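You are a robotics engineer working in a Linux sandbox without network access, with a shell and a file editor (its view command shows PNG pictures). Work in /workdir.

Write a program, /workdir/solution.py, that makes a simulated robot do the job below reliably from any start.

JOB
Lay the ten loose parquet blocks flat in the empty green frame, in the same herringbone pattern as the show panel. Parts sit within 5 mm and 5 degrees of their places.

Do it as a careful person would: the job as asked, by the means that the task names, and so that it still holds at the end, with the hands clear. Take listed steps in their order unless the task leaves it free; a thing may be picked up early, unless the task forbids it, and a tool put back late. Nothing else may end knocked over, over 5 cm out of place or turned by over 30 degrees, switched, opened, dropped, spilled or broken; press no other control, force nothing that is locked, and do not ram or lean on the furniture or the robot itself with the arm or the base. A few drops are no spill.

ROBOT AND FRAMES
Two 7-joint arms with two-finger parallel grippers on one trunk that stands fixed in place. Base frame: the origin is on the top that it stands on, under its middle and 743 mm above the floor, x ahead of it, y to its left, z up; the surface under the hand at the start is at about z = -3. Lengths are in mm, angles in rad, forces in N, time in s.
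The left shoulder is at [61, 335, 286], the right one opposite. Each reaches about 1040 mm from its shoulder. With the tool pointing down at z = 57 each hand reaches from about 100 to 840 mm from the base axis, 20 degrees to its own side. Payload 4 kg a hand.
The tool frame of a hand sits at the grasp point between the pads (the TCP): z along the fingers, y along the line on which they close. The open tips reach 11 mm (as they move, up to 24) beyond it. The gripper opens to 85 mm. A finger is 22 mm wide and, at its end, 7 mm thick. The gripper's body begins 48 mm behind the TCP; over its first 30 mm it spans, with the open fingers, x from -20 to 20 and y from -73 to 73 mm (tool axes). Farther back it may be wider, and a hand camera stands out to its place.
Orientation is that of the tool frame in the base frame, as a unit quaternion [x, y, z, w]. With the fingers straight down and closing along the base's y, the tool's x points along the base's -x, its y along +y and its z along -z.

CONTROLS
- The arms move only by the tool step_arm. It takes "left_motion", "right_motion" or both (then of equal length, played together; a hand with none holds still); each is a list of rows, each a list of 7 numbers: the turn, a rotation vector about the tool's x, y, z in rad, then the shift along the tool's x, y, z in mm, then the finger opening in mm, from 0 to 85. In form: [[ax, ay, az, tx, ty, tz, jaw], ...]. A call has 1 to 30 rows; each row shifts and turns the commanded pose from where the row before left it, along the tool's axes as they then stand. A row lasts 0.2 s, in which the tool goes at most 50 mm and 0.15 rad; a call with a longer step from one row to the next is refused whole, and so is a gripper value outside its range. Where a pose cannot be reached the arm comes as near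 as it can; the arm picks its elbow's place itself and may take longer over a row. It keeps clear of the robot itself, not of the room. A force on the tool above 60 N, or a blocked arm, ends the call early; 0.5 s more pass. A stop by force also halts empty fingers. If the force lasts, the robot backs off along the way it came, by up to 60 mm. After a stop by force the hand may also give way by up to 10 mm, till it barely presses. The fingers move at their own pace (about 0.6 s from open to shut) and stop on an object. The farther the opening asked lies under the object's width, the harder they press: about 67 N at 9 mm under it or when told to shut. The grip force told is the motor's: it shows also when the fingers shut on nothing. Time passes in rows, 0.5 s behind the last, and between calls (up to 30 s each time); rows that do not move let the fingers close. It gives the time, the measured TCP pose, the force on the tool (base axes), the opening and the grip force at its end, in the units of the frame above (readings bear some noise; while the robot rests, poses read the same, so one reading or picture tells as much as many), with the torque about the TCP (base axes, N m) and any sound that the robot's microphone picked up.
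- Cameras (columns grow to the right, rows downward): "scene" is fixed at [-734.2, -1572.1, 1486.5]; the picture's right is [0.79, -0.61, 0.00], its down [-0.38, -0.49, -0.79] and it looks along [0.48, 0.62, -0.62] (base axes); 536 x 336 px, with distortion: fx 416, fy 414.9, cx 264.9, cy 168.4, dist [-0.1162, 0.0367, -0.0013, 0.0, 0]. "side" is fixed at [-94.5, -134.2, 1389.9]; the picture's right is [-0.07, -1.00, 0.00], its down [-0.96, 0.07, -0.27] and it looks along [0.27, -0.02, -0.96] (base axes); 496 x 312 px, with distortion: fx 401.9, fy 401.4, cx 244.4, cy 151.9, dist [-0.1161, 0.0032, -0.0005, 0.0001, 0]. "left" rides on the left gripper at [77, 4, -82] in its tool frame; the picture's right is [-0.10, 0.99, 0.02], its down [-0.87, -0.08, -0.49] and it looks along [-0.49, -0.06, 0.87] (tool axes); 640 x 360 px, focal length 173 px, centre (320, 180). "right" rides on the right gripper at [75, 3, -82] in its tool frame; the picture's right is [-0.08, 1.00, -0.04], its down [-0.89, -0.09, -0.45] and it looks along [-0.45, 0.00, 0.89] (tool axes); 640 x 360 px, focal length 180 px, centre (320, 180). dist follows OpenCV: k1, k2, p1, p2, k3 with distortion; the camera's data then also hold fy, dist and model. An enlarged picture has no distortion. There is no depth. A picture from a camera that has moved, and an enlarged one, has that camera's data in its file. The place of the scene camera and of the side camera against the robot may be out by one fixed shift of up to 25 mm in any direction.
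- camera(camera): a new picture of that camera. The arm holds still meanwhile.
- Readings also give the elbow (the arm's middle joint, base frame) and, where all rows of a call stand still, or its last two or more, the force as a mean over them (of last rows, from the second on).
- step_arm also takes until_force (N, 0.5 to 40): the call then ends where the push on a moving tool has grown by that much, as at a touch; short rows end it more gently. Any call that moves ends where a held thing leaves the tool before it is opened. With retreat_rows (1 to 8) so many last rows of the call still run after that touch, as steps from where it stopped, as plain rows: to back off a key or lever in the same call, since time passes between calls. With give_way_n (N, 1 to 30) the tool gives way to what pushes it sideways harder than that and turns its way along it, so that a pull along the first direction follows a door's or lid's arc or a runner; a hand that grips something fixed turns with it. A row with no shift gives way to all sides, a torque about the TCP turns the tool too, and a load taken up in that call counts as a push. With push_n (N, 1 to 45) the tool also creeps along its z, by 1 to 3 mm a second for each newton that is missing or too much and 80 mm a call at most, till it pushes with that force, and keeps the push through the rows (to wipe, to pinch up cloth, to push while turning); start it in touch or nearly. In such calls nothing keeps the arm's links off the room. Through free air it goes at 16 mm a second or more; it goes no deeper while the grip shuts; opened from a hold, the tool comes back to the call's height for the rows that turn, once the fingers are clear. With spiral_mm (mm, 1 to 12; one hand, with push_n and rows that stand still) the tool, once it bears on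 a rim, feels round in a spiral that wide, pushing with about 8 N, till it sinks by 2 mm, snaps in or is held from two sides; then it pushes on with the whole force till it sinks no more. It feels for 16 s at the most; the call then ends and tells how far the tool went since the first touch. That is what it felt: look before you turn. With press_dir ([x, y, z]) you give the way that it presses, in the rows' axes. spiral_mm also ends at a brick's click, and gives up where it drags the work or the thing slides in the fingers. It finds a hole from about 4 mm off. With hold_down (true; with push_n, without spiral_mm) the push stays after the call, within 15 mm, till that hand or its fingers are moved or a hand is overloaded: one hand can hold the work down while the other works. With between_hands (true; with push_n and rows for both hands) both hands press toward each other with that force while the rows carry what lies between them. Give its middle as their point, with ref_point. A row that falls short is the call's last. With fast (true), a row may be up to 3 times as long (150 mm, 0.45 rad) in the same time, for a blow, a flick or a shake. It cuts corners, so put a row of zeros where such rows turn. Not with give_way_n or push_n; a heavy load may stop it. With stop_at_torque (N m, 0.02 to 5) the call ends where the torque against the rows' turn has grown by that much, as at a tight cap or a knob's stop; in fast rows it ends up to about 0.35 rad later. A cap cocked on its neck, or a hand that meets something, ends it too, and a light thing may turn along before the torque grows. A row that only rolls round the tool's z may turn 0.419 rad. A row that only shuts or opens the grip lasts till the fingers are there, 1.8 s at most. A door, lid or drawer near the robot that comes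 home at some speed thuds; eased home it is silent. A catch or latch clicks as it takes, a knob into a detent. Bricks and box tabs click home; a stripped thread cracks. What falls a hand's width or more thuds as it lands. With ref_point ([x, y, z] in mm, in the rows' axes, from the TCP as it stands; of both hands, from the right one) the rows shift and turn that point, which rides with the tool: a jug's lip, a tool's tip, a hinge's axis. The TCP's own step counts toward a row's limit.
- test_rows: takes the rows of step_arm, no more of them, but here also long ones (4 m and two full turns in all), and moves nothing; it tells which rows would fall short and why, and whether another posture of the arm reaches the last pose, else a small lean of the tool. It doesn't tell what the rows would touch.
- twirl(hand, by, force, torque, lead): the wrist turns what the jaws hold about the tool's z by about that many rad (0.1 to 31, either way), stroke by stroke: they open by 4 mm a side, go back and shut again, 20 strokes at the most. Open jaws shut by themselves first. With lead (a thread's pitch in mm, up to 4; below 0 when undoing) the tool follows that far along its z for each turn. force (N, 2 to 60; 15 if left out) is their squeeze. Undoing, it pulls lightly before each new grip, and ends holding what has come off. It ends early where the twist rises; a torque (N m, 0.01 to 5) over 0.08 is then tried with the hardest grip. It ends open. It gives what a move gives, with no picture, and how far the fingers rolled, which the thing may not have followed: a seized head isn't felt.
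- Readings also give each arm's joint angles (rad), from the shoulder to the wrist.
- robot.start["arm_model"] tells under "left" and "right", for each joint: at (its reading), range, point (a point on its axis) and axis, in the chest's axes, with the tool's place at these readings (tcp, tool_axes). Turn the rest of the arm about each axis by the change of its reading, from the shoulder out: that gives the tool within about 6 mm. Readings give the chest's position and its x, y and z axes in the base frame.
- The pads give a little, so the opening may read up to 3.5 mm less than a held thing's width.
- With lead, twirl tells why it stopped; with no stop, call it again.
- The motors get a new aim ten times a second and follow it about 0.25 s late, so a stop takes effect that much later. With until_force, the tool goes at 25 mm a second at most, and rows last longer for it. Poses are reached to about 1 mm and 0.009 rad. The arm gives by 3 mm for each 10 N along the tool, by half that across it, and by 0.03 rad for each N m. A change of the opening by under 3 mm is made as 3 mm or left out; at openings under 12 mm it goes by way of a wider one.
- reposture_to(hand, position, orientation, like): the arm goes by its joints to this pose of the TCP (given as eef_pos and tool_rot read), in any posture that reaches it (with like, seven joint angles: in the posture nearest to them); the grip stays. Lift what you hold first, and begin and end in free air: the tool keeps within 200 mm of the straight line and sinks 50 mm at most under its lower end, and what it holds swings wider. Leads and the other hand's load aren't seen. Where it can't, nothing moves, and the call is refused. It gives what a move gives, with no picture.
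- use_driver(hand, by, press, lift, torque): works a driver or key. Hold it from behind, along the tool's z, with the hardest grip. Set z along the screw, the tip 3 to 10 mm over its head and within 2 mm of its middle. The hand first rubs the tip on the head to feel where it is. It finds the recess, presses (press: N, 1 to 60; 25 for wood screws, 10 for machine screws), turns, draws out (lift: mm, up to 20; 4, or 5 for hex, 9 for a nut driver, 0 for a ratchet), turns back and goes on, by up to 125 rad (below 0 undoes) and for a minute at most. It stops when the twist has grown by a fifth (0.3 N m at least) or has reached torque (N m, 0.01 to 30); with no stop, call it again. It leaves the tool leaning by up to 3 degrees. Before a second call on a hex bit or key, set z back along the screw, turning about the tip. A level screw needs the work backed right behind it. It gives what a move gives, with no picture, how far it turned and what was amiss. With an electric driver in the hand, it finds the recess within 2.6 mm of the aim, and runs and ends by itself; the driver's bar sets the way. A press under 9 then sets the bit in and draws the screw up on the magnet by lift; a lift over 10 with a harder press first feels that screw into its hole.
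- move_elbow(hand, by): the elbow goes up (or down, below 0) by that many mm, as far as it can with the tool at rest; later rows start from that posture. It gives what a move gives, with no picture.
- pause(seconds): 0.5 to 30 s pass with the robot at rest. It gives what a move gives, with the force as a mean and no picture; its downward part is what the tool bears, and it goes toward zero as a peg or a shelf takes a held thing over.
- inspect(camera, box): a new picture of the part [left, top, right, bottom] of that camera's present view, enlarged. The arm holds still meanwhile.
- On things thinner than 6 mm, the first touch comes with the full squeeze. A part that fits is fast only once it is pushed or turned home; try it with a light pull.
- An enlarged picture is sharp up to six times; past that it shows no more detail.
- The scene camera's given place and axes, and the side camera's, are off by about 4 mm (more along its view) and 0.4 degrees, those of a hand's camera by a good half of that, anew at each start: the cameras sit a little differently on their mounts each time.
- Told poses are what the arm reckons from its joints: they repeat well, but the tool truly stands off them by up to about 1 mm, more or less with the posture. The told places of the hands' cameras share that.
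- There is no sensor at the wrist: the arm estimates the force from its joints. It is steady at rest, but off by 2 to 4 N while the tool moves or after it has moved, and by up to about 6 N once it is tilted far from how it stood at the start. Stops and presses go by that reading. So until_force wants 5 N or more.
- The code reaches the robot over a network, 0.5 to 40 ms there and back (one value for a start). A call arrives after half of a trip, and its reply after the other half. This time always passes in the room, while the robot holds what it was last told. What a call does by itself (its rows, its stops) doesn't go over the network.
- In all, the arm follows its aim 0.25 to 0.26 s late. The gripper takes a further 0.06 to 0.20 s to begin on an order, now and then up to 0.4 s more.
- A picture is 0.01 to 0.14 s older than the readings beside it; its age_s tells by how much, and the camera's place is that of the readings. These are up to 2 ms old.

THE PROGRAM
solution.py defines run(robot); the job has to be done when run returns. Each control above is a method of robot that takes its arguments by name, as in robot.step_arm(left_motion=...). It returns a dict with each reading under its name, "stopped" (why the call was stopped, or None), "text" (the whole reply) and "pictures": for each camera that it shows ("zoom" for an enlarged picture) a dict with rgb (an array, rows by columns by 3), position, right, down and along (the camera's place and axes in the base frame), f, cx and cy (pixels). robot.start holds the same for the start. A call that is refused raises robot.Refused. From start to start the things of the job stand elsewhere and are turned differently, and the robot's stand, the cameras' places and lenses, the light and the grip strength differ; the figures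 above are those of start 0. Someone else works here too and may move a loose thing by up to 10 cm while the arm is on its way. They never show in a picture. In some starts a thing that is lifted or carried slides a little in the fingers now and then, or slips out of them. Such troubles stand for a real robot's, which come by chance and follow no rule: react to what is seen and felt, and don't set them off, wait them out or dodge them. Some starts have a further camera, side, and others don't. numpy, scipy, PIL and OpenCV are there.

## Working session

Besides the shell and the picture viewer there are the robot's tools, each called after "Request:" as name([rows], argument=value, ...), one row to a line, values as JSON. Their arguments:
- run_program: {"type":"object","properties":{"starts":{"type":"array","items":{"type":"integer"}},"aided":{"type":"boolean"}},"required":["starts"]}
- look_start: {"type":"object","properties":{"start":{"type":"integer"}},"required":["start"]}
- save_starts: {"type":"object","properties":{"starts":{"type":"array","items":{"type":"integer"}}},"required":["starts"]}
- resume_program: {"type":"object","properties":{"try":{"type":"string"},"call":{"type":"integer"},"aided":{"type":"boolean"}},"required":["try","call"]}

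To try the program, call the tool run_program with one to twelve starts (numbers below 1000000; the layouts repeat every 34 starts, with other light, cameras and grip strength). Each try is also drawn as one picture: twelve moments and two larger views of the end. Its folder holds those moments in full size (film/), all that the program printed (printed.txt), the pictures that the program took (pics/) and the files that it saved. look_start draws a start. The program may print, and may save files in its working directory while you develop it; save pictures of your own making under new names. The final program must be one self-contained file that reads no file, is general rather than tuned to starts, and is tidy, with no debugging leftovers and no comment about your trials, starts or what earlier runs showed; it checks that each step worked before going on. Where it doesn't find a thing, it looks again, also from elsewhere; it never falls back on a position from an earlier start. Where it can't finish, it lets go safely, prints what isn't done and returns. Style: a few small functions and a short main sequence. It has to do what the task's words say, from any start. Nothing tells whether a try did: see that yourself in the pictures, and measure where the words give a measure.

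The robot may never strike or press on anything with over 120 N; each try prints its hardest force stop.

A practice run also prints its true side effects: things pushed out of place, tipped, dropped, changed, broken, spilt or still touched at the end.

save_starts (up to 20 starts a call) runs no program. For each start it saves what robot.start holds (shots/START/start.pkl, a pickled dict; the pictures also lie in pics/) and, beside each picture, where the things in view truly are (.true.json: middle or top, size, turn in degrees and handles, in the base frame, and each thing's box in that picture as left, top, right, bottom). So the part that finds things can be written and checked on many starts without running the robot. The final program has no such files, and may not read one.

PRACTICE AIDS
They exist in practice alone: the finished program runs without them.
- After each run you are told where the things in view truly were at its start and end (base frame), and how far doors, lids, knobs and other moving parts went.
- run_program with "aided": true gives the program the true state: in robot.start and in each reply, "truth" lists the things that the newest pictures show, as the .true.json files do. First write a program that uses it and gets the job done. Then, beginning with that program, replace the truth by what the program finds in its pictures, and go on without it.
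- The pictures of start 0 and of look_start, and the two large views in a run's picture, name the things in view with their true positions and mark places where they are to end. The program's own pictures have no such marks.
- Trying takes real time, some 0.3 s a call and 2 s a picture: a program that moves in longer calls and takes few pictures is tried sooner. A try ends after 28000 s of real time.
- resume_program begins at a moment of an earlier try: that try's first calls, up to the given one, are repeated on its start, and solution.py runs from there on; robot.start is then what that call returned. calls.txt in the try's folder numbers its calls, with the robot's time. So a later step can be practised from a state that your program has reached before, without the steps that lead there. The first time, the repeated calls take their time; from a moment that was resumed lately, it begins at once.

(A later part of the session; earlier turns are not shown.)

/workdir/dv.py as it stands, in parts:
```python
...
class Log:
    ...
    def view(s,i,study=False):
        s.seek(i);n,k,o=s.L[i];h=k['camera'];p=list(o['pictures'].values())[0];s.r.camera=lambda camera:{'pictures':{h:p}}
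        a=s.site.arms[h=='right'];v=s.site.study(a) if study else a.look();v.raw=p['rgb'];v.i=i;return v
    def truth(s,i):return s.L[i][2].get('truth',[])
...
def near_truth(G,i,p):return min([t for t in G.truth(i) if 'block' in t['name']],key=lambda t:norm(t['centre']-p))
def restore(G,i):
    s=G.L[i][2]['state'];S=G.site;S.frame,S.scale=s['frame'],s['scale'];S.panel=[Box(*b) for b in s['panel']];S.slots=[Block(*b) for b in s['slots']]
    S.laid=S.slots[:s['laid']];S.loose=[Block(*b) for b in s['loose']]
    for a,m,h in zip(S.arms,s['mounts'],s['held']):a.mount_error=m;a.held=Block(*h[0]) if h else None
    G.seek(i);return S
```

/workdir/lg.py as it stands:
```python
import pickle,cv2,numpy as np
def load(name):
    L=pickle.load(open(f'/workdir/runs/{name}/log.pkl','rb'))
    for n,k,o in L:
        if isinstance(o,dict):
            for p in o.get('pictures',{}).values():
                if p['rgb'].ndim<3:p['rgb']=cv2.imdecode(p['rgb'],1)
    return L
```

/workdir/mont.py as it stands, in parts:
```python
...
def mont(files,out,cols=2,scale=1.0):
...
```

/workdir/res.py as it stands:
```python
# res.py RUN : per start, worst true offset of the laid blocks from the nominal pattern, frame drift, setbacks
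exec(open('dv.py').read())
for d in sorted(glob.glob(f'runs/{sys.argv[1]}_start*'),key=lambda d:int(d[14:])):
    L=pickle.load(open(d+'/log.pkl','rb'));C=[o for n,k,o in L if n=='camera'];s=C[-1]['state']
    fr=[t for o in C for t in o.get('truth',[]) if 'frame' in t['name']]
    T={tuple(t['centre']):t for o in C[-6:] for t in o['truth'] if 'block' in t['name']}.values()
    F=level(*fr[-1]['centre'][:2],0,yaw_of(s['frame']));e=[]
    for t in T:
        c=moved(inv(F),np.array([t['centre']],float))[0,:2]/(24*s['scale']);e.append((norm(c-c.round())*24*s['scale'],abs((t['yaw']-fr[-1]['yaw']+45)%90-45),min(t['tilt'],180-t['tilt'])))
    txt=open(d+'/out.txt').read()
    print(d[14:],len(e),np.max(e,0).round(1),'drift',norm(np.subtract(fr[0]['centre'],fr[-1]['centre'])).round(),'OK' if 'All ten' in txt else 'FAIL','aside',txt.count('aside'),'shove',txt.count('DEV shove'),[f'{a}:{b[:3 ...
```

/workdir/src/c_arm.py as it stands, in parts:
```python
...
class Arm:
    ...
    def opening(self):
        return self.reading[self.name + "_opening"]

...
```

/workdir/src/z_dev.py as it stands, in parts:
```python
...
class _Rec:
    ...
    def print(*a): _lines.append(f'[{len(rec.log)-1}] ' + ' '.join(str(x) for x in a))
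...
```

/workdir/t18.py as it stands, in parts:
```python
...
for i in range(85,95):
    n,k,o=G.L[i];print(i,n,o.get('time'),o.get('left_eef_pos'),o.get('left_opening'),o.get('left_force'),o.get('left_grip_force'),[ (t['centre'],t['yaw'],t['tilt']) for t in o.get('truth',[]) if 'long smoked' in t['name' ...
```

```bash
cd /workdir && cat src/f_work.py src/z_dev.py; cat dv.py; cat sm.sh; grep -n "def tip_reach" -A4 solution.py
```

```text
# ---------------------------------------------------------------- the work

LOOKOUT, HEADINGS = (0.02, 0.0, 1.54, 0.0, 1.58), (0.53, 0.35, 0.95, 0.75)


def look_around(site, attempt):
    """Views all round from above the table. Yields each one while the hand still stands there."""
    for arm in sorted(site.arms, key=lambda arm: arm.pose[2, 3]):
        roll = np.copysign(2.1, arm.joints[6])
        travel(site, arm, np.r_[HEADINGS[attempt % len(HEADINGS)], LOOKOUT, roll])
        arm.set_jaw(85)
        yield site.study(arm)
        for _ in range(2):
            arm.move(arm.aim @ level(yaw=-roll * np.sign(arm.axes[6, 2])), twist=0.4)
            yield site.study(arm)


def look_at(site, spot):
    """Close views of a spot."""
    arm, postures = viewpoints(site, spot)
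    for joints in postures:
        travel(site, arm, joints)
        yield site.study(arm)


def without_panel(site, views):
    for view, box in product(views, site.panel):
        view.cover(box.points(9))
    return views


def get_bearings(site, attempt):
    """Find the frame and the panel. The first time, also calibrate the cameras and read the pattern."""
    views, closer = [], []
    for view in look_around(site, attempt):
        views.append(view)
        if not site.slots:
            site.frame, site.scale = find_frame(views)
            closer.append(view.arm.look_closer(view, site.frame_box()))
    if site.slots:
        site.find_frame_again(views)
        site.panel = panel_boxes(*find_panel(views, site.frame))
    else:
        for pictures in (views, closer):
            site.frame, site.scale = calibrate(pictures, site.arms, site.frame, site.scale)
        site.read_panel(views)
    return views


def find_blocks(site, views):
    """Map the table. Look closely where something went wrong, and wherever a missing block may be."""
    earlier, site.loose, visited = site.loose, [], []
    site.map_table(without_panel(site, views), earlier)
    for _ in range(8):
        spots = site.doubts[::-1]
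        if site.missing():
            ranks = np.argsort(-site.unexplained, axis=None)[:(site.unexplained > 0.4).sum()]
            spots += list(site.plan.points.reshape(-1, 3)[ranks, :2])
        spot = next((spot for spot in spots if all(norm(spot - other) > 80 for other in visited)), None)
        print("DEV loose", len(site.loose), "laid", len(site.laid), dict(site.missing()), spot)
        if spot is None or (visited and not site.missing()):
            break
        visited.append(spot)
        close = without_panel(site, list(look_at(site, spot)))
        views += close
        if len(close) > 1:
            site.find_strays(close, spot)
        site.map_table(views, [])


def feel_height(site):
    """Touch the frame's floor, to tie the heights that the cameras see to the fingertips."""
    x, y, yaw = lattice((-70, 0, 70), (-30, 0, 30), np.arange(4) * np.pi / 2).T
    floor = FLOOR_HEIGHT * site.scale
    tools = site.frame @ level(x, y, floor + tip_reach(site.width) + 14, yaw) @ DOWN
    rated = [(arm, *rate(site, arm, tools, site.width)) for arm in site.arms]
    arm, costs, hovers = min(rated, key=lambda option: option[1].min() + option[0].pose[2, 3] / 1000)
    best = np.argmin(costs + np.hypot(x, y) / 100)
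    if np.isinf(costs[best]):
        raise Setback("the frame is out of reach")
    travel(site, arm, hovers[best])
    arm.set_jaw(site.width)
    arm.move(tools[best])
    if not arm.feel(level(z=-26) @ tools[best], force=7):
        raise Setback("the floor of the frame was not felt")
    error = level(z=tip_height(arm.pose, site.width) - site.table - floor)
    print("DEV height error", error[2, 3])
    site.frame = error @ site.frame
    site.loose, site.panel = ([box.carried_by(error) for box in boxes] for boxes in (site.loose, site.panel))
    for each in site.arms:
        each.lift_camera(error[2, 3])
    site.height_felt = True
    arm.rise(HOVER)


def measure_held(arm, view):
    """Find how the block sits between the pads, also if it has slid. Tells whether it was made out."""
    about, rest = arm.pose @ pose(arm.held.centre), pose(-arm.held.centre) @ arm.held.pose
    fits = []
    for slide in np.outer((0, -5, 5, -10, 10), np.eye(6)[0]):
        x, agreement = fit_edges([view], arm.held, lambda x, _: about @ nudge(slide + x) @ rest,
                                 (3, 0.7, 2, 0.006, 0.04, 0.006), (4, 2, 1))
        fits.append((agreement - norm((slide + x) * (0.003, 0, 0.01, 0, 0.5, 0)), slide + x))
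    merit, slide = max(fits, key=lambda fit: fit[0])
    print("DEV held", slide[:3], slide[3:] * 57.3, round(merit, 2))
    if merit > 0.5:
        arm.held.pose = inv(arm.pose) @ about @ nudge(slide) @ rest
    view.cover(arm.held.carried_by(arm.pose).points())
    return merit > 0.5


def between_pads(block):
    """The block, given in the tool frame, as the closing pads centre it and square it up."""
    axis = max((sign * block.pose[:3, k] for sign in (-1, 1) for k in range(2)), key=lambda axis: axis[1])
    turn = block.pose[:3, 2] * (block.pose[:3, 2] @ np.cross(axis, (0, 1, 0)))
    return block.carried_by(pose(block.centre * (1, 0, 1), turn) @ pose(-block.centre))


def sight(site, arm, block):
    """Measure the block anew from just above it."""
    view, flat = arm.look(), site.on_table(block)
    seen, agreement = fit_box([view], block, LYING_FLAT if flat else np.divide(ANY_WAY, 4), (7, 4, 2, 1))
    print("DEV pick", arm.name, block.kind, block.centre, (inv(block.pose) @ seen)[:3, 3], round(agreement, 2), arm.pose[2, :2])
    if agreement < (0.7 if flat else 0.55):
        raise Setback("a block is not where it was")
    block.pose = site.flat_on_table(seen) if flat else seen
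    arm.lift_camera(0.6 * (block.pose - seen)[2, 3])
    return view


def pick(site, arm, block, grip, hover):
    site.failures.append((arm, block.pose @ grip))
    arm.set_jaw(site.width + FINGER_PLAY)
    travel(site, arm, hover)
    site.loose.remove(block)
    view = sight(site, arm, block)
    tool, above = block.pose @ level(z=(0, 22)) @ grip
    if block.cells == 1 and grain_runs_across(arm.look_closer(view, block), block):
        block.pose = block.pose @ level(yaw=np.pi / 2)
    if not arm.can_reach(tool):
        raise Setback("a block is out of reach")
    for target in (above, tool):
        if arm.feel(target, force=10, stride=5):
            raise Setback("the fingers met something beside a block")
        _, agreement = fit_box([arm.look()], block, LYING_FLAT, (3, 2))
        print("DEV  still", round(agreement, 2))
        if agreement < 0.55:
            raise Setback("a block is not where it was")
    arm.set_jaw(site.width - 15)
    if abs(arm.opening - site.width + 1) > 4:
        raise Setback("the fingers missed a block")
    site.failures.pop()
    arm.held = between_pads(block.carried_by(inv(arm.pose)))
    arm.rise(HOVER)
    measure_held(arm, arm.look())


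def shove(site, block, shifts):
    """Draw a block along with the fingertips on its top, or tip it over with them beside its upper edge.

    The first of the shifts that is within reach is made. Returns the arm, which is still at the block.
    """
    arm, tool, shift, hover = choose_stroke(site, block, shifts)
    print("DEV shove", arm.name, tool[:3, 3], shift)
    site.failures.append((arm, tool))
    arm.set_jaw(NARROW)
    travel(site, arm, hover)
    site.loose.remove(block)
    if arm.feel(level(z=18) @ tool, force=10, stride=5):
        raise Setback("the fingers met something above a block")
    if arm.feel(level(z=-10) @ tool, force=7):
        arm.wipe(pose(shift) @ arm.aim, force=10)
    else:
        arm.feel(pose(shift) @ arm.aim, force=15, stride=3)
    print("DEV  shoved", arm.pose[:3, 3], arm.reading[arm.name + "_force"], arm.reading["stopped"])
    return arm


def work_loose(site, block, slot):
    """Move a block that the fingers can't get round, and have it looked for anew."""
    shifts = freeing_shifts(site, block, slot)
    site.shoves += 1
    arm = shove(site, block, shifts)
    arm.rise(HOVER)
    site.doubts.append(arm.pose[:2, 3])
    site.surveyed = False


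def let_go(arm):
    arm.held = None
    arm.set_jaw(min(arm.opening + 9, 85))


def set_aside(site, arm, slot):
    """Put the held block down on the table, to take it anew."""
    spot, hover = choose_spot(site, arm, slot)
    print("DEV aside", spot[:2, 3])
    site.failures.append((arm, spot @ inv(arm.held.pose)))
    travel(site, arm, hover)
    measure_held(arm, arm.look())
    tool = spot @ inv(arm.held.pose)
    arm.move(level(z=30) @ tool)
    if arm.feel(level(z=5) @ tool, force=10, stride=5) or not arm.feel(level(z=-7) @ tool):
        raise Setback("the table was not felt where a block was to be put down")
    site.failures.pop()
    site.loose.append(replace(arm.held, pose=spot))
    let_go(arm)
    arm.rise(HOVER)


def ease_in(site, arm, slot, seated):
    """Lower the held block a little off its slot, and slide it up against its neighbours.

    Where it is the last of a line, it is slid while still above the rim, and then sunk in the middle of the gap.
    """
    def shift_to(offset, height):
        arm.feel(pose(site.frame[:3, :3] @ (*offset, height)) @ seated, force=10)
        reached = (arm.pose - seated)[:3, 3] @ site.frame[:3, :3]
        print("DEV  shift", np.array([*offset, height]), reached, bool(arm.reading["stopped"]), arm.reading[arm.name + "_force"])
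        if (reached - (*np.maximum(offset, 0), height) > (4.5, 4.5, 3)).any():
            arm.move(pose(site.frame[:3, :3] @ (2, 2, 2)) @ arm.pose)
            raise Setback("something is in the way of a block")
        return reached[:2]

    tips = moved(seated, fingertips(site.width))
    ledge = max(thing.bounds()[1][2] for thing in site.low_things() if thing.distance(tips).min() < 25)
    release = max(ledge + 1.8 - tip_height(seated, site.width), 2.5)
    play = RIM_INNER * site.scale - slot.bounds()[1][:2]
    last = play < PITCH / 2
    entry = max(release, last.any() * ((RIM_HEIGHT - FLOOR_HEIGHT) * site.scale + 3))
    offset = shift_to([min(10 + 5 * len(site.failures), 20)] * 2, entry)
    arm.aim = arm.pose
    if last.any():
        offset = shift_to(np.where(last, -2.0, 3.0), entry) + last * play / 2
        shift_to(offset, entry)
        shift_to(offset, release)
    if not last.all():
        contact = shift_to(np.where(last, offset, -0.7), release)
        shift_to(np.where(last, offset, contact + 0.3), release)


def press_home(site, arm, slot):
    """Press on the block in the slot with the fingertips. If it lies at the right height, it counts as laid."""
    top = slot.carried_by(site.frame).bounds()[1][2]
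    arm.rise(top + 16 - tip_height(arm.aim, arm.jaw))
    arm.set_jaw(NARROW)
    arm.feel(level(z=top - 6 - tip_height(arm.aim, arm.jaw)) @ arm.aim, force=8, stride=2.5)
    error = tip_height(arm.pose, arm.jaw) - top
    print("DEV  press", round(error, 1))
    arm.rise(HOVER / 2)
    if abs(error) > 3:
        raise Setback("a block does not lie flat in the frame")
    site.laid.append(slot)
    site.failures, site.doubts, site.shoves = [], [], 0


def lay(site, arm, slot):
    """Lay the held block in the slot. Returns False if that can't be done with the present grip."""
    costs, hovers = (values[0] for values in laying_costs(site, arm, slot, inv(arm.held.pose)[None]))
    best = np.argmin(costs + 0.3 * np.abs(hovers - arm.joints).max(1))
    print("DEV lay", slot.centre, costs, "tips", (tip_height(inv(arm.held.pose), site.width) + slot.half[2]).round(1))
    if np.isinf(costs[best]):
        return False
    site.failures.append((arm, site.frame @ slot.pose @ HALF_TURNS[best] @ inv(arm.held.pose)))
    travel(site, arm, hovers[best])
    view = arm.look()
    measured = measure_held(arm, view)
    seated = site.track_frame([view]) @ slot.pose @ HALF_TURNS[best] @ inv(arm.held.pose)
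    if not (measured and arm.can_reach(seated)):
        return False
    ease_in(site, arm, slot, seated)
    let_go(arm)
    press_home(site, arm, slot)
    return True


def handle_block(site):
    """Deal with a block that lies astray, or else take the next one a step toward its slot."""
    strays = [block for block in site.loose if not site.on_table(block)]
    blocks = sorted(strays, key=lambda block: block.centre[2])[-1:]
    slot = next(slot for slot in site.open_slots if not blocks or slot.kind == blocks[0].kind)
    blocks = blocks or [block for block in site.loose if block.kind == slot.kind]
    if not blocks:
        raise Setback("no block of the kind that comes next is seen")
    choice = choose_pick(site, blocks, slot)
    if choice:
        pick(site, *choice)
        if strays or not lay(site, choice[0], slot):
            set_aside(site, choice[0], slot)
    elif site.misfit(blocks[0]) < 6:
        press_home(site, shove(site, blocks[0], [site.homeward(blocks[0])]), slot)
    else:
        work_loose(site, blocks[RANDOM.integers(len(blocks))], slot)


def lift_hands(site):
    """Raise the hands above the things on the table, without anything that they have caught by mistake."""
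    height = site.table + 70 if site.slots else UNSEEN_HEIGHT + 50
    for arm in site.arms:
        if not arm.held and arm.jaw < arm.opening - 3:
            let_go(arm)
        if tip_height(arm.pose, arm.opening) < height:
            arm.rise(height - tip_height(arm.pose, arm.opening))


def survey(site, attempt):
    """Free the hands and see where everything is."""
    lift_hands(site)
    for arm in site.arms:
        if arm.held:
            set_aside(site, arm, next(slot for slot in site.open_slots if slot.kind == arm.held.kind))
    find_blocks(site, get_bearings(site, attempt))
    site.surveyed = True


def check_pattern(site, attempt):
    """See from above that the frame is full, with light and dark where the panel has them."""
    views = get_bearings(site, attempt)
    surface = site.frame @ level(z=(FLOOR_HEIGHT + THICKNESS) * site.scale)
    if read_pattern(views, surface, site.scale) != site.pattern:
        raise Setback("the pattern in the frame differs from the panel's")


def work(site):
    """Take step after step till the pattern is laid and checked. Returns False if that leads nowhere."""
    steps, setbacks = Counter(), Counter()
    while steps[len(site.laid)] < 24:
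        steps[len(site.laid)] += 1
        attempt = setbacks[len(site.laid)]
        try:
            if not site.surveyed:
                survey(site, attempt)
            elif not site.height_felt:
                feel_height(site)
            elif site.open_slots:
                handle_block(site)
            else:
                check_pattern(site, attempt)
                return True
        except Setback as setback:
            print(f"Looking again: {setback}")
            setbacks[len(site.laid)] += 1
            site.surveyed = False
            site.doubts += [arm.pose[:2, 3] for arm in site.arms if site.height_felt and arm.pose[2, 3] < 350]
    return False


def withdraw(site):
    """Let what is still held down on whatever is below it, and take the hands away."""
    for arm in site.arms:
        with suppress(Setback):
            if arm.held:
                arm.feel(level(z=site.table - arm.pose[2, 3]) @ arm.aim, force=8)
                let_go(arm)
    with suppress(Setback):
        lift_hands(site)


def run(robot):
    site = Site(robot)
    if work(site):
        print("All ten blocks are laid as the panel shows.")
    else:
        withdraw(site)
        print(f"Not done: {len(site.laid)} of the ten blocks are laid, and the pattern is not confirmed.")


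import pickle, copy, time as _time
DROP, DROP2 = 0.0, 0 and (0.15, 0.15, 0.15, 0.15, 0.15, 0.15, 0.15, 0.4, 0.8, 1)
class _Rec:
    def __init__(s, robot):
        s.r = robot; s.start = robot.start; s.Refused = robot.Refused; s.log = [('start', {}, robot.start)]
        s.rng = np.random.default_rng(int(robot.start['pictures']['left']['rgb'].sum())); s.dropped = set()
    def drop(s, kw):
        site = _sites[0]; arm = site.arms[kw['hand'] == 'right']; n = len(site.laid)
        if not arm.held or n in s.dropped or s.rng.random() > DROP: return
        q = np.linspace(arm.joints, kw['like'], 21)[1:]; tools = arm.forward(q)[0]
        near = np.flatnonzero(site.frame_box().distance(tools[:, :3, 3] * (1, 1, 0) + (0, 0, 10)) < 45)
        if not len(near): return
        k = s.rng.choice(near); s.dropped.add(n); j = arm.jaw; tilt = s.rng.normal(0, .07, 2).clip(-.1, .1).tolist()
        s.r.reposture_to(hand=arm.name, position=tools[k, :3, 3].tolist(), orientation=Rotation.from_matrix(tools[k, :3, :3]).as_quat().tolist(), like=q[k].tolist())
        print('DEV drop', tools[k, :3, 3])
        return s.r.step_arm(**{arm.name + '_motion': [tilt + [0, 0, 0, -5, j], [0] * 6 + [75], [0] * 6 + [75], [0] * 6 + [j]]})
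    def drop2(s, kw):
        site = _sites[0]; arm = site.arms['right_motion' in kw]; n = len(site.laid); rows = kw[arm.name + '_motion']
        if not (DROP2 and arm.held and 'until_force' in kw and len(rows) > 21 and rows[0][5] > 0.8) or n in s.dropped: return
        s.dropped.add(n)
        if s.rng.random() > DROP2[n]: return
        k = s.rng.integers(1, 20); j = arm.jaw; print('DEV drop2', n, k)
        return s.r.step_arm(**{arm.name + '_motion': rows[:k] + [[0] * 6 + [75], [0] * 6 + [75], [0] * 6 + [j]]})
    def __getattr__(s, name):
        def call(**kw):
            try: out = name == 'reposture_to' and s.drop(kw) or name == 'step_arm' and s.drop2(kw) or getattr(s.r, name)(**kw)
            except s.r.Refused as e:
                s.log.append((name, kw, str(e))); raise
            if name == 'camera':
                S = _sites[0]; B = lambda bs: [tuple(vars(b).values()) for b in bs if b]
                out['state'] = copy.deepcopy(dict(frame=S.frame, scale=S.scale, mounts=[a.mount_error for a in S.arms], held=[B([a.held]) for a in S.arms],
                                    panel=B(S.panel), slots=B(S.slots), laid=len(S.laid), loose=B(S.loose)))
            s.log.append((name, kw, out)); return out
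        return call
_run, _lines, _sites, _init = run, [], [], Site.__init__
Site.__init__ = lambda s, r: (_init(s, r), _sites.append(s))[0]
def run(robot):
    global print
    rec = _Rec(robot); real = print
    np.set_printoptions(precision=2, suppress=True, linewidth=200, legacy='1.25')
    def print(*a): _lines.append(f'[{len(rec.log)-1}] ' + ' '.join(str(x) for x in a))
    try: _run(rec)
    except Exception:
        import traceback; print(traceback.format_exc()); real('CRASH')
    finally:
        print('cpu', round(_time.process_time()))
        for n, k, o in rec.log:
            if isinstance(o, dict):
                for p in o.get('pictures', {}).values(): p['rgb'] = cv2.imencode('.png', p['rgb'])[1]
        pickle.dump(rec.log, open('log.pkl', 'wb')); open('out.txt', 'w').write('\n'.join(_lines) + '\n')
import time,sys,glob,pickle
exec(''.join(open(f).read() for f in sorted(glob.glob('/workdir/src/[a-y]_*.py'))))
from lg import load
from mont import mont
np.set_printoptions(precision=2,suppress=True,linewidth=200)
class R:pass
class Log:
    def __init__(s,name):
        s.L=load(name);s.r=R();s.r.start=s.L[0][2];s.site=Site(s.r);s.pics=[i for i,e in enumerate(s.L) if e[0] in('camera','inspect')]
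    def seek(s,i):
        rd=[o for n,k,o in s.L[:i+1] if isinstance(o,dict) and 'left_eef_pos' in o][-1]
        for a in s.site.arms:a.reading=rd;a.aim=a.pose
    def view(s,i,study=False):
        s.seek(i);n,k,o=s.L[i];h=k['camera'];p=list(o['pictures'].values())[0];s.r.camera=lambda camera:{'pictures':{h:p}}
        a=s.site.arms[h=='right'];v=s.site.study(a) if study else a.look();v.raw=p['rgb'];v.i=i;return v
    def truth(s,i):return s.L[i][2].get('truth',[])
    def thing(s,name,i):return [t for j in range(i+1) if isinstance(s.L[j][2],dict) for t in s.truth(j) if name in t['name']][-1]
def draw(v,b,P=None,z=1):
    P=b.pose if P is None else P
    im=cv2.resize(v.raw[...,::-1],None,fx=z,fy=z,interpolation=cv2.INTER_CUBIC)
    pts=top_edges(v,b,P)[0]
    for p in v.project(moved(P,pts)):cv2.circle(im,tuple((((p+.5)*z-.5)*16).round().astype(int)),16,(0,0,255),-1,cv2.LINE_AA,4)
    return im
import os,re
def ready(name):
    G=Log(name);S=G.site;f=f'/workdir/runs/{name}/cal.pkl'
    if not os.path.exists(f):
        V=[G.view(i,True) for i in G.pics[:12:2]];Z=[G.view(i) for i in G.pics[1:12:2]]
        S.frame,S.scale=find_frame(V)
        for W in (V,Z):S.frame,S.scale=calibrate(W,S.arms,S.frame,S.scale)
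        S.read_panel(V)
        pickle.dump((S.frame,S.scale,[a.mount_error for a in S.arms],[(b.pose,b.half) for b in S.panel],[(b.pose,b.half,b.cells,b.oak) for b in S.slots]),open(f,'wb'))
    S.frame,S.scale,m,p,sl=pickle.load(open(f,'rb'));S.panel=[Box(*b) for b in p];S.slots=[Block(*b) for b in sl]
    for a,e in zip(S.arms,m):a.mount_error=e
    return G
def tblock(t,scale):
    cells=1 if 'square' in t['name'] else 2 if 'short' in t['name'] else 3
    return Block(level(*t['centre'],np.radians(t['yaw'])),block_half(cells,scale),cells,'smoked' not in t['name'])
def near_truth(G,i,p):return min([t for t in G.truth(i) if 'block' in t['name']],key=lambda t:norm(t['centre']-p))
def restore(G,i):
    s=G.L[i][2]['state'];S=G.site;S.frame,S.scale=s['frame'],s['scale'];S.panel=[Box(*b) for b in s['panel']];S.slots=[Block(*b) for b in s['slots']]
    S.laid=S.slots[:s['laid']];S.loose=[Block(*b) for b in s['loose']]
    for a,m,h in zip(S.arms,s['mounts'],s['held']):a.mount_error=m;a.held=Block(*h[0]) if h else None
    G.seek(i);return S
#!/bin/sh
# sm.sh RUN START : short story of a try
grep -E "Looking|Not done|All ten|cpu|Trace|Error|drop|stray|shove" runs/$1_start$2/out.txt | sed -E 's/DEV //; s/np.float64//g; s/Looking again: //; s/([0-9][0-9])\.[0-9]*/\1/g; s/  +/ /g' | cut -c1-110
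147:def tip_reach(opening):
148-    """How far the fingertips stand beyond the TCP."""
149-    return np.interp(opening, (0, 25, 47, 60, 72, 85), (24, 23.5, 21.3, 18.8, 15.6, 11))
150-
151-
```

```bash
cd /workdir && cut -c1-170 runs/013_start4/out.txt | sed 's/np.float64//g' | grep -v "shift\|still\|wall" | head -90; ls runs/013_start4 | head -20; python3 res.py 013
```

```text
[24] DEV loose 9 laid 0 {(3, True): 1} [ 19. 473.]
[34] DEV stray [ 19. 473.] 4 [0.99, 0.85] 0.99 (3, True) False [  4.55 452.48   4.32] [-0.01 -0.02]
[34] DEV loose 10 laid 0 {} None
[40] DEV height error 0.30952800666829283
[45] DEV pick left (3, True) [382.27 608.63   5.59] [ 1.86 -1.82 -1.01] 1.0 [-0.66  0.  ]
[53] DEV held [-1.01 -0.13  0.86] [ 0.01 -0.61 -0.12] 0.89
[53] DEV lay [-72.4  -72.4   22.94] [0.77  inf] tips 14.0
[54] Looking again: a block slipped out of the left hand
[69] DEV loose 10 laid 0 {} [389.2 440.4]
[79] DEV loose 10 laid 0 {} None
[85] DEV pick right (3, True) [ 152.64 -118.71    5.59] [ 0.31 -4.77 -0.5 ] 0.3 [-0.35  0.  ]
[85] Looking again: a block is not where it was
[100] DEV loose 10 laid 0 {} [ 152.6 -116.1]
[108] DEV loose 10 laid 0 {} [389.2 440.4]
[111] DEV pick left (3, True) [146.78 -19.8    5.59] [-1.48 -0.74  0.77] 1.0 [-0.51  0.  ]
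[119] DEV held [-1.47 -0.27  1.27] [-0.02 -0.18 -0.16] 0.95
[119] DEV lay [-72.4  -72.4   22.94] [ inf 2.98] tips 13.0
[121] DEV held [ 1.28  0.15 -1.  ] [-0.05 -0.48 -0.03] 0.92
[129] DEV  press 1.6
[134] DEV pick left (3, False) [ 419.7  -103.02    5.59] [-1.67 -1.04 -0.34] 0.98 [-0.18 -0.  ]
[142] DEV held [ 8.25 -0.    0.09] [-0.    0.57  0.17] 0.24
[142] DEV lay [-120.27   22.54   22.94] [ inf 0.38] tips 14.1
[143] Looking again: a block slipped out of the left hand
[159] DEV loose 9 laid 1 {} [ 420.3 -105.6]
[167] DEV loose 9 laid 1 {} None
[172] DEV pick left (3, False) [243.06 581.72   5.59] [ 0.81 -0.63 -0.4 ] 0.98 [-0.35  0.  ]
[180] DEV held [-0.07 -0.27  0.42] [-0.03 -0.19 -0.01] 0.92
[180] DEV lay [-120.27   22.54   22.94] [1.5 inf] tips 13.9
[182] DEV held [-0.47 -0.08 -0.69] [-0.09  0.1   0.05] 0.94
[193] DEV  press 1.1
[200] DEV pick right (1, False) [354.04  46.05   5.59] [ 0.33  0.29 -0.  ] 0.99 [-0. -0.]
[209] DEV held [ 0.   -0.33  0.49] [ 0.05 -0.02 -0.01] 0.87
[209] DEV lay [ 22.54 -72.4   22.94] [2.06 2.1 ] tips 14.2
[211] DEV held [-0.99 -0.06  1.24] [ 0.02 -0.88 -0.  ] 0.92
[219] DEV  press 0.6
[224] DEV pick right (3, True) [141.74 559.48   5.59] [ 0.06 -0.45  0.24] 1.0 [ 0.66 -0.  ]
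[232] DEV held [-1.09 -0.5   0.73] [-0.12 -0.11  0.17] 0.95
[232] DEV lay [-25.33 -25.33  22.94] [ inf 2.13] tips 14.9
[235] Looking again: the right arm refused: it found no way there; nothing moved
[235] DEV aside [ 580. -330.]
[240] DEV held [ 0.65  0.66 -0.62] [-0.17  0.18  0.2 ] 0.97
[261] DEV loose 7 laid 3 {} [401.9 420. ]
[269] DEV loose 7 laid 3 {} None
[274] DEV pick right (3, True) [ 581.15 -328.67    5.59] [ 0.92  1.04 -1.19] 1.0 [ 0. -0.]
[282] DEV held [1.14 0.33 0.41] [0.01 0.47 0.05] 0.92
[282] DEV lay [-25.33 -25.33  22.94] [3.56 3.6 ] tips 14.1
[283] Looking again: a block slipped out of the right hand
[298] DEV loose 6 laid 3 {(3, True): 1} [497.1 -66.7]
[306] DEV stray [497.1 -66.7] 4 [1.0, 0.75, 0.6, 0.42] 1.0 (3, True) False [496.99 -81.77  21.28] [ 0.22 -0.02]
[306] DEV stray [497.1 -66.7] 4 [0.76, 0.4] 0.0 (2, False) False [400.46 -79.3    5.53] [0.01 0.01]
[306] DEV loose 6 laid 3 {(2, False): 1} [401.9 420. ]
[315] DEV stray [401.9 420. ] 4 [0.75, 0.45] 0.45 (2, False) True [320.54 381.02  52.99] [-0.03  0.15]
[315] DEV loose 6 laid 3 {(2, False): 1} [ 715. -178.]
[326] DEV stray [ 715. -178.] 4 [0.38, 0.43] 0.0 (2, False) False [ 798.69 -115.94   -3.62] [-0.14  0.2 ]
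[326] DEV loose 6 laid 3 {(2, False): 1} [574. -91.]
[334] DEV stray [574. -91.] 4 [0.61, 0.55] 0.61 (2, False) False [547.76 -99.98   5.19] [0.03 0.09]
[334] DEV loose 6 laid 3 {(2, False): 1} [538. 827.]
[342] Traceback (most recent call last):
  File "solution.py", line 1537, in run
    try: _run(rec)
         ~~~~^^^^^
  File "solution.py", line 1489, in run
    if work(site):
       ~~~~^^^^^^
  File "solution.py", line 1460, in work
    survey(site, attempt)
    ~~~~~~^^^^^^^^^^^^^^^
  File "solution.py", line 1440, in survey
    find_blocks(site, get_bearings(site, attempt))
    ~~~~~~~~~~~^^^^^^^^^^^^^^^^^^^^^^^^^^^^^^^^^^^
  File "solution.py", line 1192, in find_blocks
    close = without_panel(site, list(look_at(site, spot)))
                                ~~~~^^^^^^^^^^^^^^^^^^^^^
  File "solution.py", line 1151, in look_at
    yield site.study(arm)
          ~~~~~~~~~~^^^^^
  File "solution.py", line 824, in study
    view.sort_pixels()
    ~~~~~~~~~~~~~~~~^^
  File "solution.py", line 214, in sort_pixels
    red, green, blue = np.moveaxis(np.log(self.rgb / self.table_colour() + 0.04), -1, 0)
                                                     ~~~~~~~~~~~~~~~~~^^
  File "solution.py", line 210, in table_colour
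    return np.median(colours[blueness >= np.percentile(blueness, 85) - 0.08], 0)
                                         ~~~~~~~~~~~~~^^^^^^^^^^^^^^
    return _quantile_unchecked(
        a, q, axis, out, overwrite_input, method, keepdims, weights)
    return _ureduce(a,
calls.txt
film
film.png
log.pkl
out.txt
pics
printed.txt
solution.py
4 10 [14.9 39.  13. ] drift 1.0 FAIL aside 1 shove 0 ['54:a block slipped out of the left ', '85:a block is not where it was', '143:a block slipped out of the left ', '235:the right arm refused: it found ', '283:a block slipped out of the right']
7 10 [2.7 1.  0. ] drift 0.0 OK aside 0 shove 0 []
11 10 [2.5 1.  0. ] drift 1.0 OK aside 1 shove 0 ['35:a block is not where it was', '200:something is in the way of a blo']
13 10 [3.6 0.  0. ] drift 0.0 OK aside 2 shove 2 ['65:a block slipped out of the right', '175:a block slipped out of the right', '341:a block slipped out of the left ']
23 10 [3.1 0.  0. ] drift 0.0 OK aside 0 shove 0 []
24 10 [2.9 1.  0. ] drift 0.0 OK aside 1 shove 0 []
25 10 [3.3 1.  0. ] drift 0.0 OK aside 1 shove 0 ['135:a block is not where it was']
26 10 [3.1 1.  0. ] drift 0.0 OK aside 0 shove 0 ['40:a block slipped out of the left ', '75:a block slipped out of the left ', '110:a block is not where it was', '197:a block slipped out of the left ', '280:a block slipped out of the left ']
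27 10 [2.4 1.  0. ] drift 0.0 OK aside 1 shove 0 []
28 10 [3.3 0.  0. ] drift 0.0 OK aside 0 shove 0 ['215:a block slipped out of the left ']
29 10 [2.4 0.  0. ] drift 0.0 OK aside 3 shove 0 ['59:a block is not where it was', '98:a block slipped out of the right', '157:a block slipped out of the left ', '307:a block slipped out of the left ', '369:a block slipped out of the left ', '404:a block slipped out of the right']
30 10 [3.2 0.  0. ] drift 0.0 OK aside 4 shove 0 ['35:a block is not where it was', '183:a block slipped out of the right', '281:a block slipped out of the right']
```

```bash
cd /workdir && cat > t40.py <<'E'
exec(open('dv.py').read())
G=Log('013_start4')
idx=[i for i in G.pics if 298<i<=306]+[342]
ims=[]
for i in idx:
    S=restore(G,i);v=G.view(i);cv2.imwrite(f'v/a{i}.png',v.raw[...,::-1]);ims.append(f'v/a{i}.png')
print(idx)
for t in G.truth(idx[0]):
    if 'block' in t['name']:print({k:(np.round(x,1) if not isinstance(x,str) else x) for k,x in t.items() if k!='box'})
mont('v/m.png',2,1,ims)
E
python3 t40.py; head -20 mont.py
```

```text
[300, 302, 304, 306, 342]
{'name': 'long smoked oak block', 'centre': array([288., 376.,  17.]), 'size': array([143.,  47.,  22.]), 'yaw': np.float64(6.0), 'tilt': np.int64(0), 'foot_top_z': array([ 6., 28.])}
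{'name': 'long oak block', 'centre': array([  4., 453.,   5.]), 'size': array([143.,  47.,  22.]), 'yaw': np.float64(45.0), 'tilt': np.int64(0), 'foot_top_z': array([-6., 16.])}
{'name': 'long oak block', 'centre': array([497., -82.,  21.]), 'size': array([143.,  47.,  22.]), 'yaw': np.float64(-137.0), 'tilt': np.int64(13), 'foot_top_z': array([-6., 48.])}
{'name': 'short smoked oak block', 'centre': array([237., -39.,   5.]), 'size': array([95., 47., 22.]), 'yaw': np.float64(-96.0), 'tilt': np.int64(0), 'foot_top_z': array([-6., 16.])}
{'name': 'long oak block', 'centre': array([197., 320.,  17.]), 'size': array([143.,  47.,  22.]), 'yaw': np.float64(-84.0), 'tilt': np.int64(0), 'foot_top_z': array([ 6., 28.])}
{'name': 'square smoked oak block', 'centre': array([208., 224.,  17.]), 'size': array([47., 47., 22.]), 'yaw': np.float64(9.0), 'tilt': np.int64(0), 'foot_top_z': array([ 6., 28.])}
{'name': 'square smoked oak block', 'centre': array([ 90., 100.,   5.]), 'size': array([47., 47., 22.]), 'yaw': np.float64(-73.0), 'tilt': np.int64(0), 'foot_top_z': array([-6., 16.])}
{'name': 'short smoked oak block', 'centre': array([550., -66.,   5.]), 'size': array([95., 47., 22.]), 'yaw': np.float64(-49.0), 'tilt': np.int64(0), 'foot_top_z': array([-6., 16.])}
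{'name': 'long oak block', 'centre': array([373., 476.,   5.]), 'size': array([143.,  47.,  22.]), 'yaw': np.float64(-173.0), 'tilt': np.int64(0), 'foot_top_z': array([-6., 16.])}
{'name': 'long smoked oak block', 'centre': array([ 397., -103.,    5.]), 'size': array([143.,  47.,  22.]), 'yaw': np.float64(81.0), 'tilt': np.int64(0), 'foot_top_z': array([-6., 16.])}
import sys,cv2,numpy as np
def mont(files,out,cols=2,scale=1.0):
    ims=[cv2.imread(f) if isinstance(f,str) else f for f in files]
    h=max(i.shape[0] for i in ims);w=max(i.shape[1] for i in ims)
    T=[]
    for f,i in zip(files,ims):
        t=np.zeros((h,w,3),np.uint8);t[:i.shape[0],:i.shape[1]]=i
        if scale!=1: t=cv2.resize(t,None,fx=scale,fy=scale,interpolation=cv2.INTER_AREA if scale<1 else cv2.INTER_CUBIC)
        if isinstance(f,str): cv2.putText(t,f.split('/')[-1][:-4],(3,14),0,0.5,(0,255,255),1)
        T.append(t)
    while len(T)%cols:T.append(np.zeros_like(T[0]))
    cv2.imwrite(out,np.vstack([np.hstack(T[i:i+cols]) for i in range(0,len(T),cols)]))
if __name__=='__main__': mont(sys.argv[4:],sys.argv[1],int(sys.argv[2]),float(sys.argv[3]))[ WARN:0@1.035] global loadsave.cpp:275 findDecoder imread_('m'): can't open/read file: check file path/integrity
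[ WARN:0@1.036] global loadsave.cpp:275 findDecoder imread_('p'): can't open/read file: check file path/integrity
[ WARN:0@1.036] global loadsave.cpp:275 findDecoder imread_('n'): can't open/read file: check file path/integrity
[ WARN:0@1.036] global loadsave.cpp:275 findDecoder imread_('g'): can't open/read file: check file path/integrity
Traceback (most recent call last):
  File "/workdir/t40.py", line 10, in <module>
    mont('v/m.png',2,1,ims)
    ~~~~^^^^^^^^^^^^^^^^^^^
  File "/workdir/mont.py", line 4, in mont
    h=max(i.shape[0] for i in ims);w=max(i.shape[1] for i in ims)
  File "/workdir/mont.py", line 4, in <genexpr>
    h=max(i.shape[0] for i in ims);w=max(i.shape[1] for i in ims)
          ^^^^^^^
AttributeError: 'NoneType' object has no attribute 'shape'
```

```bash
cd /workdir && python3 mont.py v/m.png 2 1 v/a300.png v/a302.png v/a304.png v/a306.png v/a342.png
```

```text
(no output)
```

View /workdir/v/m.png

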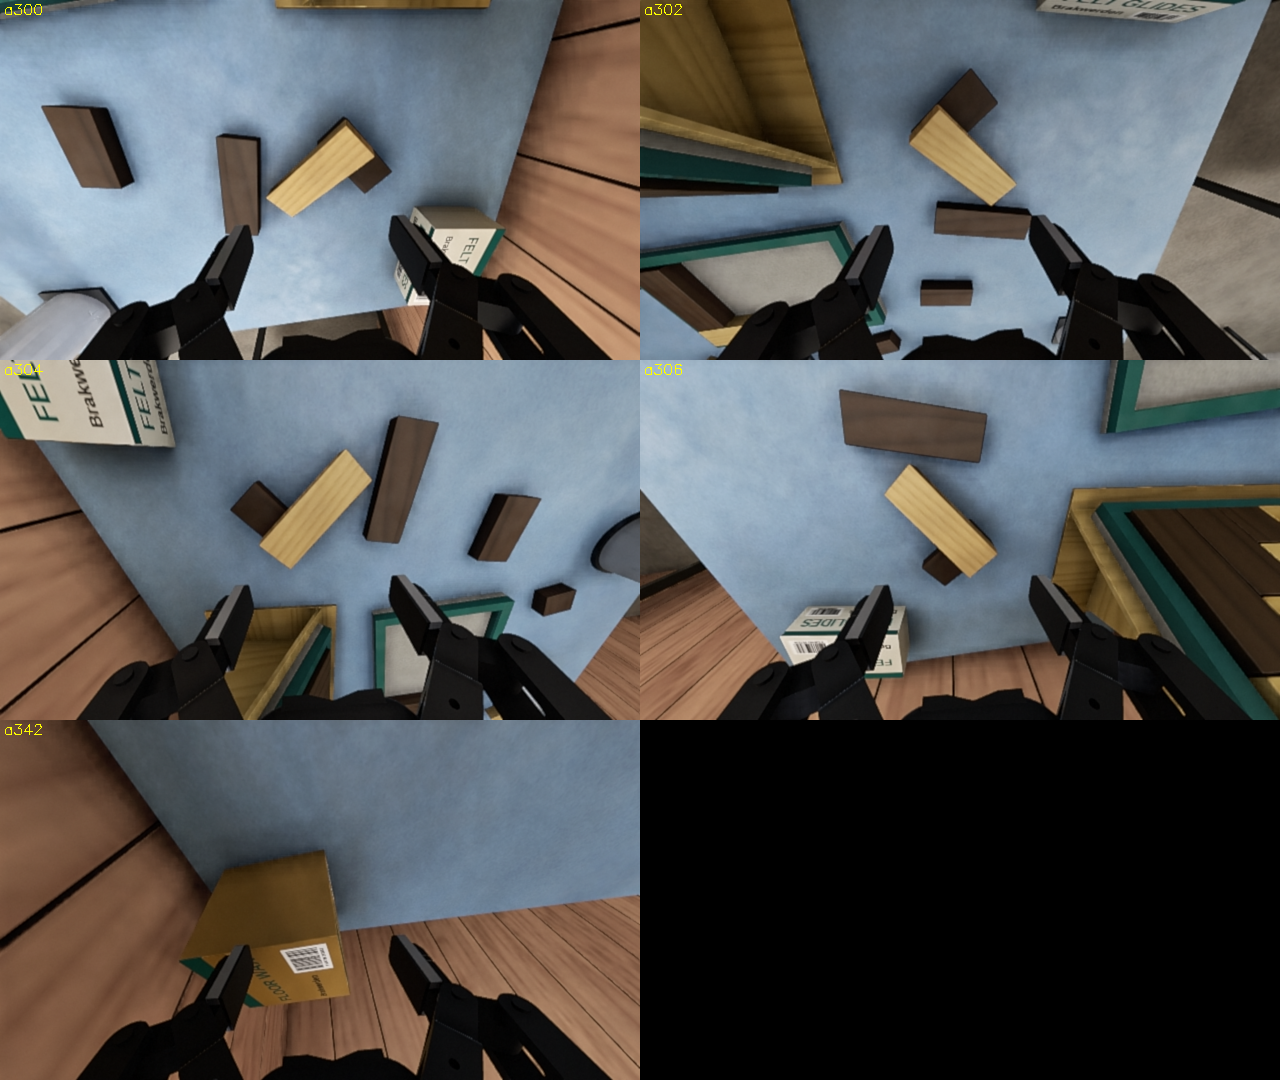

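```bash
cd /workdir && cat > t41.py <<'E'
exec(open('dv.py').read())
for st in (4,13,26,29,30,28):
    G=Log(f'013_start{st}')
    txt=open(f'runs/013_start{st}/out.txt').read().split('\n')
    picks=0
    for l in txt:
        if 'DEV pick' in l: last=l;picks+=1
        if 'DEV held' in l: held=l
        if 'slipped' in l:
            i=int(l[1:l.index(']')]);n,k,o=G.L[i];h='left' if 'left' in l else 'right'
            j=max(j for j in range(i) if G.L[j][0]=='step_arm' and h+'_motion' in G.L[j][1] and len(G.L[j][1][h+'_motion'])==1 and G.L[j][1][h+'_motion'][0][6]<40)
            print(st,i,'pick#',picks,n,'t',round(o['time']),'since grip',round(o['time']-G.L[j][2]['time'],1),'moved',np.round(np.subtract(o[h+'_eef_pos'],G.L[j][2][h+'_eef_pos'])),'open',G.L[j][2][h+'_opening'],G.L[j][2][h+'_grip_force'],o[h+'_opening'],re.search(r'\(\d, \w+\)',last)[0],last[-14:],held[:5],held[-4:],str(o['stopped'])[:40])
E
python3 t41.py
```

```text
4 54 pick# 1 reposture_to t 117 since grip 3.6 moved [   2. -177.  122.] open 47.4 40.9 32.3 (3, True)  [-0.66  0.  ] [53]  0.89 stopped (left hand): the held thing left
4 143 pick# 4 reposture_to t 298 since grip 1.9 moved [ 0.  1. 57.] open 47.4 40.6 32.0 (3, False)  [-0.18 -0.  ] [142] 0.24 stopped (left hand): the held thing left
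4 283 pick# 8 reposture_to t 562 since grip 3.5 moved [-82. 262.  68.] open 47.4 41.1 32.0 (3, True)  1.0 [ 0. -0.] [282] 0.92 stopped (right hand): the held thing lef
13 65 pick# 2 reposture_to t 103 since grip 4.1 moved [144.  31.  63.] open 47.6 67.5 32.8 (3, False) 2] 1.0 [0. 0.] [64]  0.96 stopped (right hand): the held thing lef
13 175 pick# 6 reposture_to t 298 since grip 5.0 moved [ 21. 333.  63.] open 47.6 67.4 32.8 (2, False) ] 0.98 [0. 0.] [174] 0.97 stopped (right hand): the held thing lef
13 341 pick# 11 reposture_to t 599 since grip 4.2 moved [ -61. -362.   64.] open 47.6 68.2 32.5 (3, False)  1.0 [ 0. -0.] [340] 0.93 stopped (left hand): the held thing left
26 40 pick# 1 step_arm t 67 since grip 1.1 moved [-0.  0. 58.] open 46.2 50.8 31.3 (3, True)  1.0 [ 0. -0.] [421] 0.95 stopped in row 2 (left hand): the held t
26 75 pick# 2 step_arm t 143 since grip 0.9 moved [ 0.  0. 58.] open 46.2 51.1 31.3 (3, True)  1.0 [-0.  0.] [421] 0.95 stopped in row 2 (left hand): the held t
26 197 pick# 6 step_arm t 374 since grip 1.0 moved [-0.  1. 58.] open 46.2 51.4 31.6 (1, False) ] 0.99 [0. 0.] [174] 0.92 stopped in row 2 (left hand): the held t
26 280 pick# 9 reposture_to t 510 since grip 1.7 moved [-0.  0. 58.] open 46.9 50.4 31.6 (2, False) 0.96 [-0.  0.] [279] 0.21 stopped (left hand): the held thing left
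29 98 pick# 3 reposture_to t 181 since grip 3.5 moved [-118.   56.   81.] open 49.9 88.5 35.3 (3, False)  1.0 [-0.  0.] [97]   0.9 stopped (right hand): the held thing lef
29 157 pick# 4 reposture_to t 349 since grip 10.9 moved [  2. 390.  56.] open 49.9 88.8 35.3 (3, False)  [-0.02  0.02] [154] 0.97 stopped (left hand): the held thing left
29 307 pick# 10 step_arm t 593 since grip 1.1 moved [ 1.  0. 58.] open 49.9 88.9 35.3 (2, False) .0 [0.35 0.  ] [284] 0.93 stopped in row 2 (left hand): the held t
29 369 pick# 12 reposture_to t 716 since grip 4.7 moved [163. -55.  77.] open 49.9 89.0 35.3 (3, True)  [-0.66  0.  ] [368] 0.91 stopped (left hand): the held thing left
29 404 pick# 13 step_arm t 784 since grip 1.0 moved [-1.  0. 58.] open 49.9 88.9 35.3 (3, True) 5] 1.0 [0. 0.] [368] 0.91 stopped in row 2 (right hand): the held 
30 183 pick# 7 reposture_to t 308 since grip 3.3 moved [103.  24.  60.] open 48.0 77.3 33.1 (2, False)  1.0 [-0.  0.] [182] 0.93 stopped (right hand): the held thing lef
30 281 pick# 11 reposture_to t 461 since grip 5.1 moved [-159.  188.   63.] open 48.0 78.0 33.1 (2, False) 0.97 [-0. -0.] [280]  0.9 stopped (right hand): the held thing lef
28 215 pick# 8 step_arm t 340 since grip 1.1 moved [ 0.  1. 58.] open 47.2 60.3 32.3 (1, False)  1.0 [-0.  0.] [194]  0.9 stopped in row 2 (left hand): the held t
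```

```bash
cd /workdir && cat > t42.py <<'E'
import re,glob,numpy as np
for f in sorted(glob.glob('runs/01[023]_start*/out.txt')):
    L=open(f).read().split('\n');out=[]
    for l in L:
        m=re.match(r'\[(\d+)\] DEV held \[(.*?)\] \[(.*?)\] (\S+)',l)
        if m:
            a=np.array(m[2].split(),float);b=np.array(m[3].split(),float)
            if abs(a).max()>2.6 or abs(b).max()>2 or float(m[4])<.6: out.append(f'{m[1]}:x{a[0]:.0f} z{a[2]:.0f} r{b[1]:.0f} ({m[4]})')
    print(f[5:-8],'slips',sum('slipped' in l for l in L)-sum('DEV drop' in l for l in L),'picks',sum('DEV pick' in l for l in L),out)
E
python3 t42.py
cat > t43.py <<'E'
exec(open('dv.py').read())
fs=[]
for st,ii in ((4,(139,142)),(26,(276,279))):
    G=Log(f'013_start{st}')
    for i in ii:
        v=G.view(i);f=f'v/b{st}_{i}.png';cv2.imwrite(f,v.raw[...,::-1]);fs.append(f)
        t=near_truth(G,i,v.tool[:3,3]);print(i,v.tool[:3,3],t['centre'],t['tilt'],v.arm.opening)
mont(fs,'v/m.png',2,1)
E
python3 t43.py
```

```text
010_start0 slips 1 picks 8 ['86:x0 z4 r0 (0.7)']
010_start1 slips 0 picks 12 ['134:x-3 z1 r0 (0.96)']
010_start10 slips 0 picks 12 []
010_start2 slips 0 picks 10 ['59:x-5 z1 r-1 (0.41)', '62:x4 z1 r1 (0.88)', '127:x-1 z1 r3 (0.79)', '218:x2 z1 r2 (0.79)']
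010_start21 slips 1 picks 11 ['42:x-8 z-0 r1 (0.61)', '108:x3 z0 r-2 (0.55)', '111:x-4 z-0 r2 (0.91)']
010_start3 slips 0 picks 4 ['36:x0 z-2 r8 (0.57)', '38:x-1 z7 r-8 (0.82)']
010_start5 slips 1 picks 9 ['40:x2 z6 r3 (0.96)']
010_start6 slips 1 picks 11 ['142:x-2 z-0 r-3 (0.58)', '145:x2 z-0 r3 (0.95)']
010_start8 slips 1 picks 4 ['60:x-9 z3 r0 (0.63)', '101:x1 z3 r0 (0.93)']
010_start9 slips 1 picks 6 ['149:x0 z-1 r0 (0.58)']
012_start12 slips 0 picks 21 ['234:x-3 z4 r-1 (0.81)', '446:x2 z1 r5 (0.62)', '510:x3 z-2 r1 (0.75)']
012_start14 slips 2 picks 16 ['105:x3 z2 r3 (0.9)']
012_start15 slips 0 picks 13 []
012_start17 slips 0 picks 17 ['107:x1 z2 r-2 (0.91)', '203:x1 z5 r1 (0.85)', '334:x1 z-2 r-3 (0.76)', '380:x1 z3 r-0 (0.91)']
012_start18 slips 0 picks 16 ['306:x1 z-0 r4 (0.91)', '437:x-0 z-0 r3 (0.9)', '510:x2 z3 r4 (0.93)', '733:x3 z-1 r-0 (0.89)']
012_start19 slips 0 picks 12 ['134:x0 z2 r2 (0.89)', '244:x3 z5 r2 (0.9)', '270:x-0 z3 r1 (0.83)']
012_start20 slips 0 picks 14 []
012_start22 slips 3 picks 17 ['108:x-1 z2 r-4 (0.88)']
013_start11 slips 0 picks 12 ['196:x10 z-1 r-2 (0.81)', '203:x-7 z2 r5 (0.87)', '291:x-2 z2 r1 (0.49)']
013_start13 slips 3 picks 14 ['154:x-0 z-0 r-2 (0.87)']
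013_start23 slips 0 picks 10 ['91:x-1 z1 r0 (0.57)']
013_start24 slips 0 picks 11 []
013_start25 slips 0 picks 12 []
013_start26 slips 4 picks 15 ['279:x12 z-0 r-1 (0.21)', '416:x-3 z2 r-3 (0.7)']
013_start27 slips 0 picks 11 ['64:x3 z-0 r-1 (0.88)', '66:x-3 z-0 r2 (0.9)']
013_start28 slips 1 picks 11 []
013_start29 slips 5 picks 18 []
013_start30 slips 2 picks 17 ['122:x-2 z0 r-2 (0.84)', '381:x0 z4 r-1 (0.83)']
013_start4 slips 3 picks 8 ['142:x8 z0 r1 (0.24)']
013_start7 slips 0 picks 10 []
139 [ 420.1 -105.9   29.6] [421.0, -104.0, 5.0] 0 62.1
142 [ 420.3 -105.7   89.2] [411.0, -104.0, 7.0] 4 37.8
276 [ 241.7 -280.3   29.8] [243.0, -279.0, 6.0] 0 61.5
279 [ 241.4 -279.8   88.1] [242.0, -281.0, 7.0] 0 37.1
```

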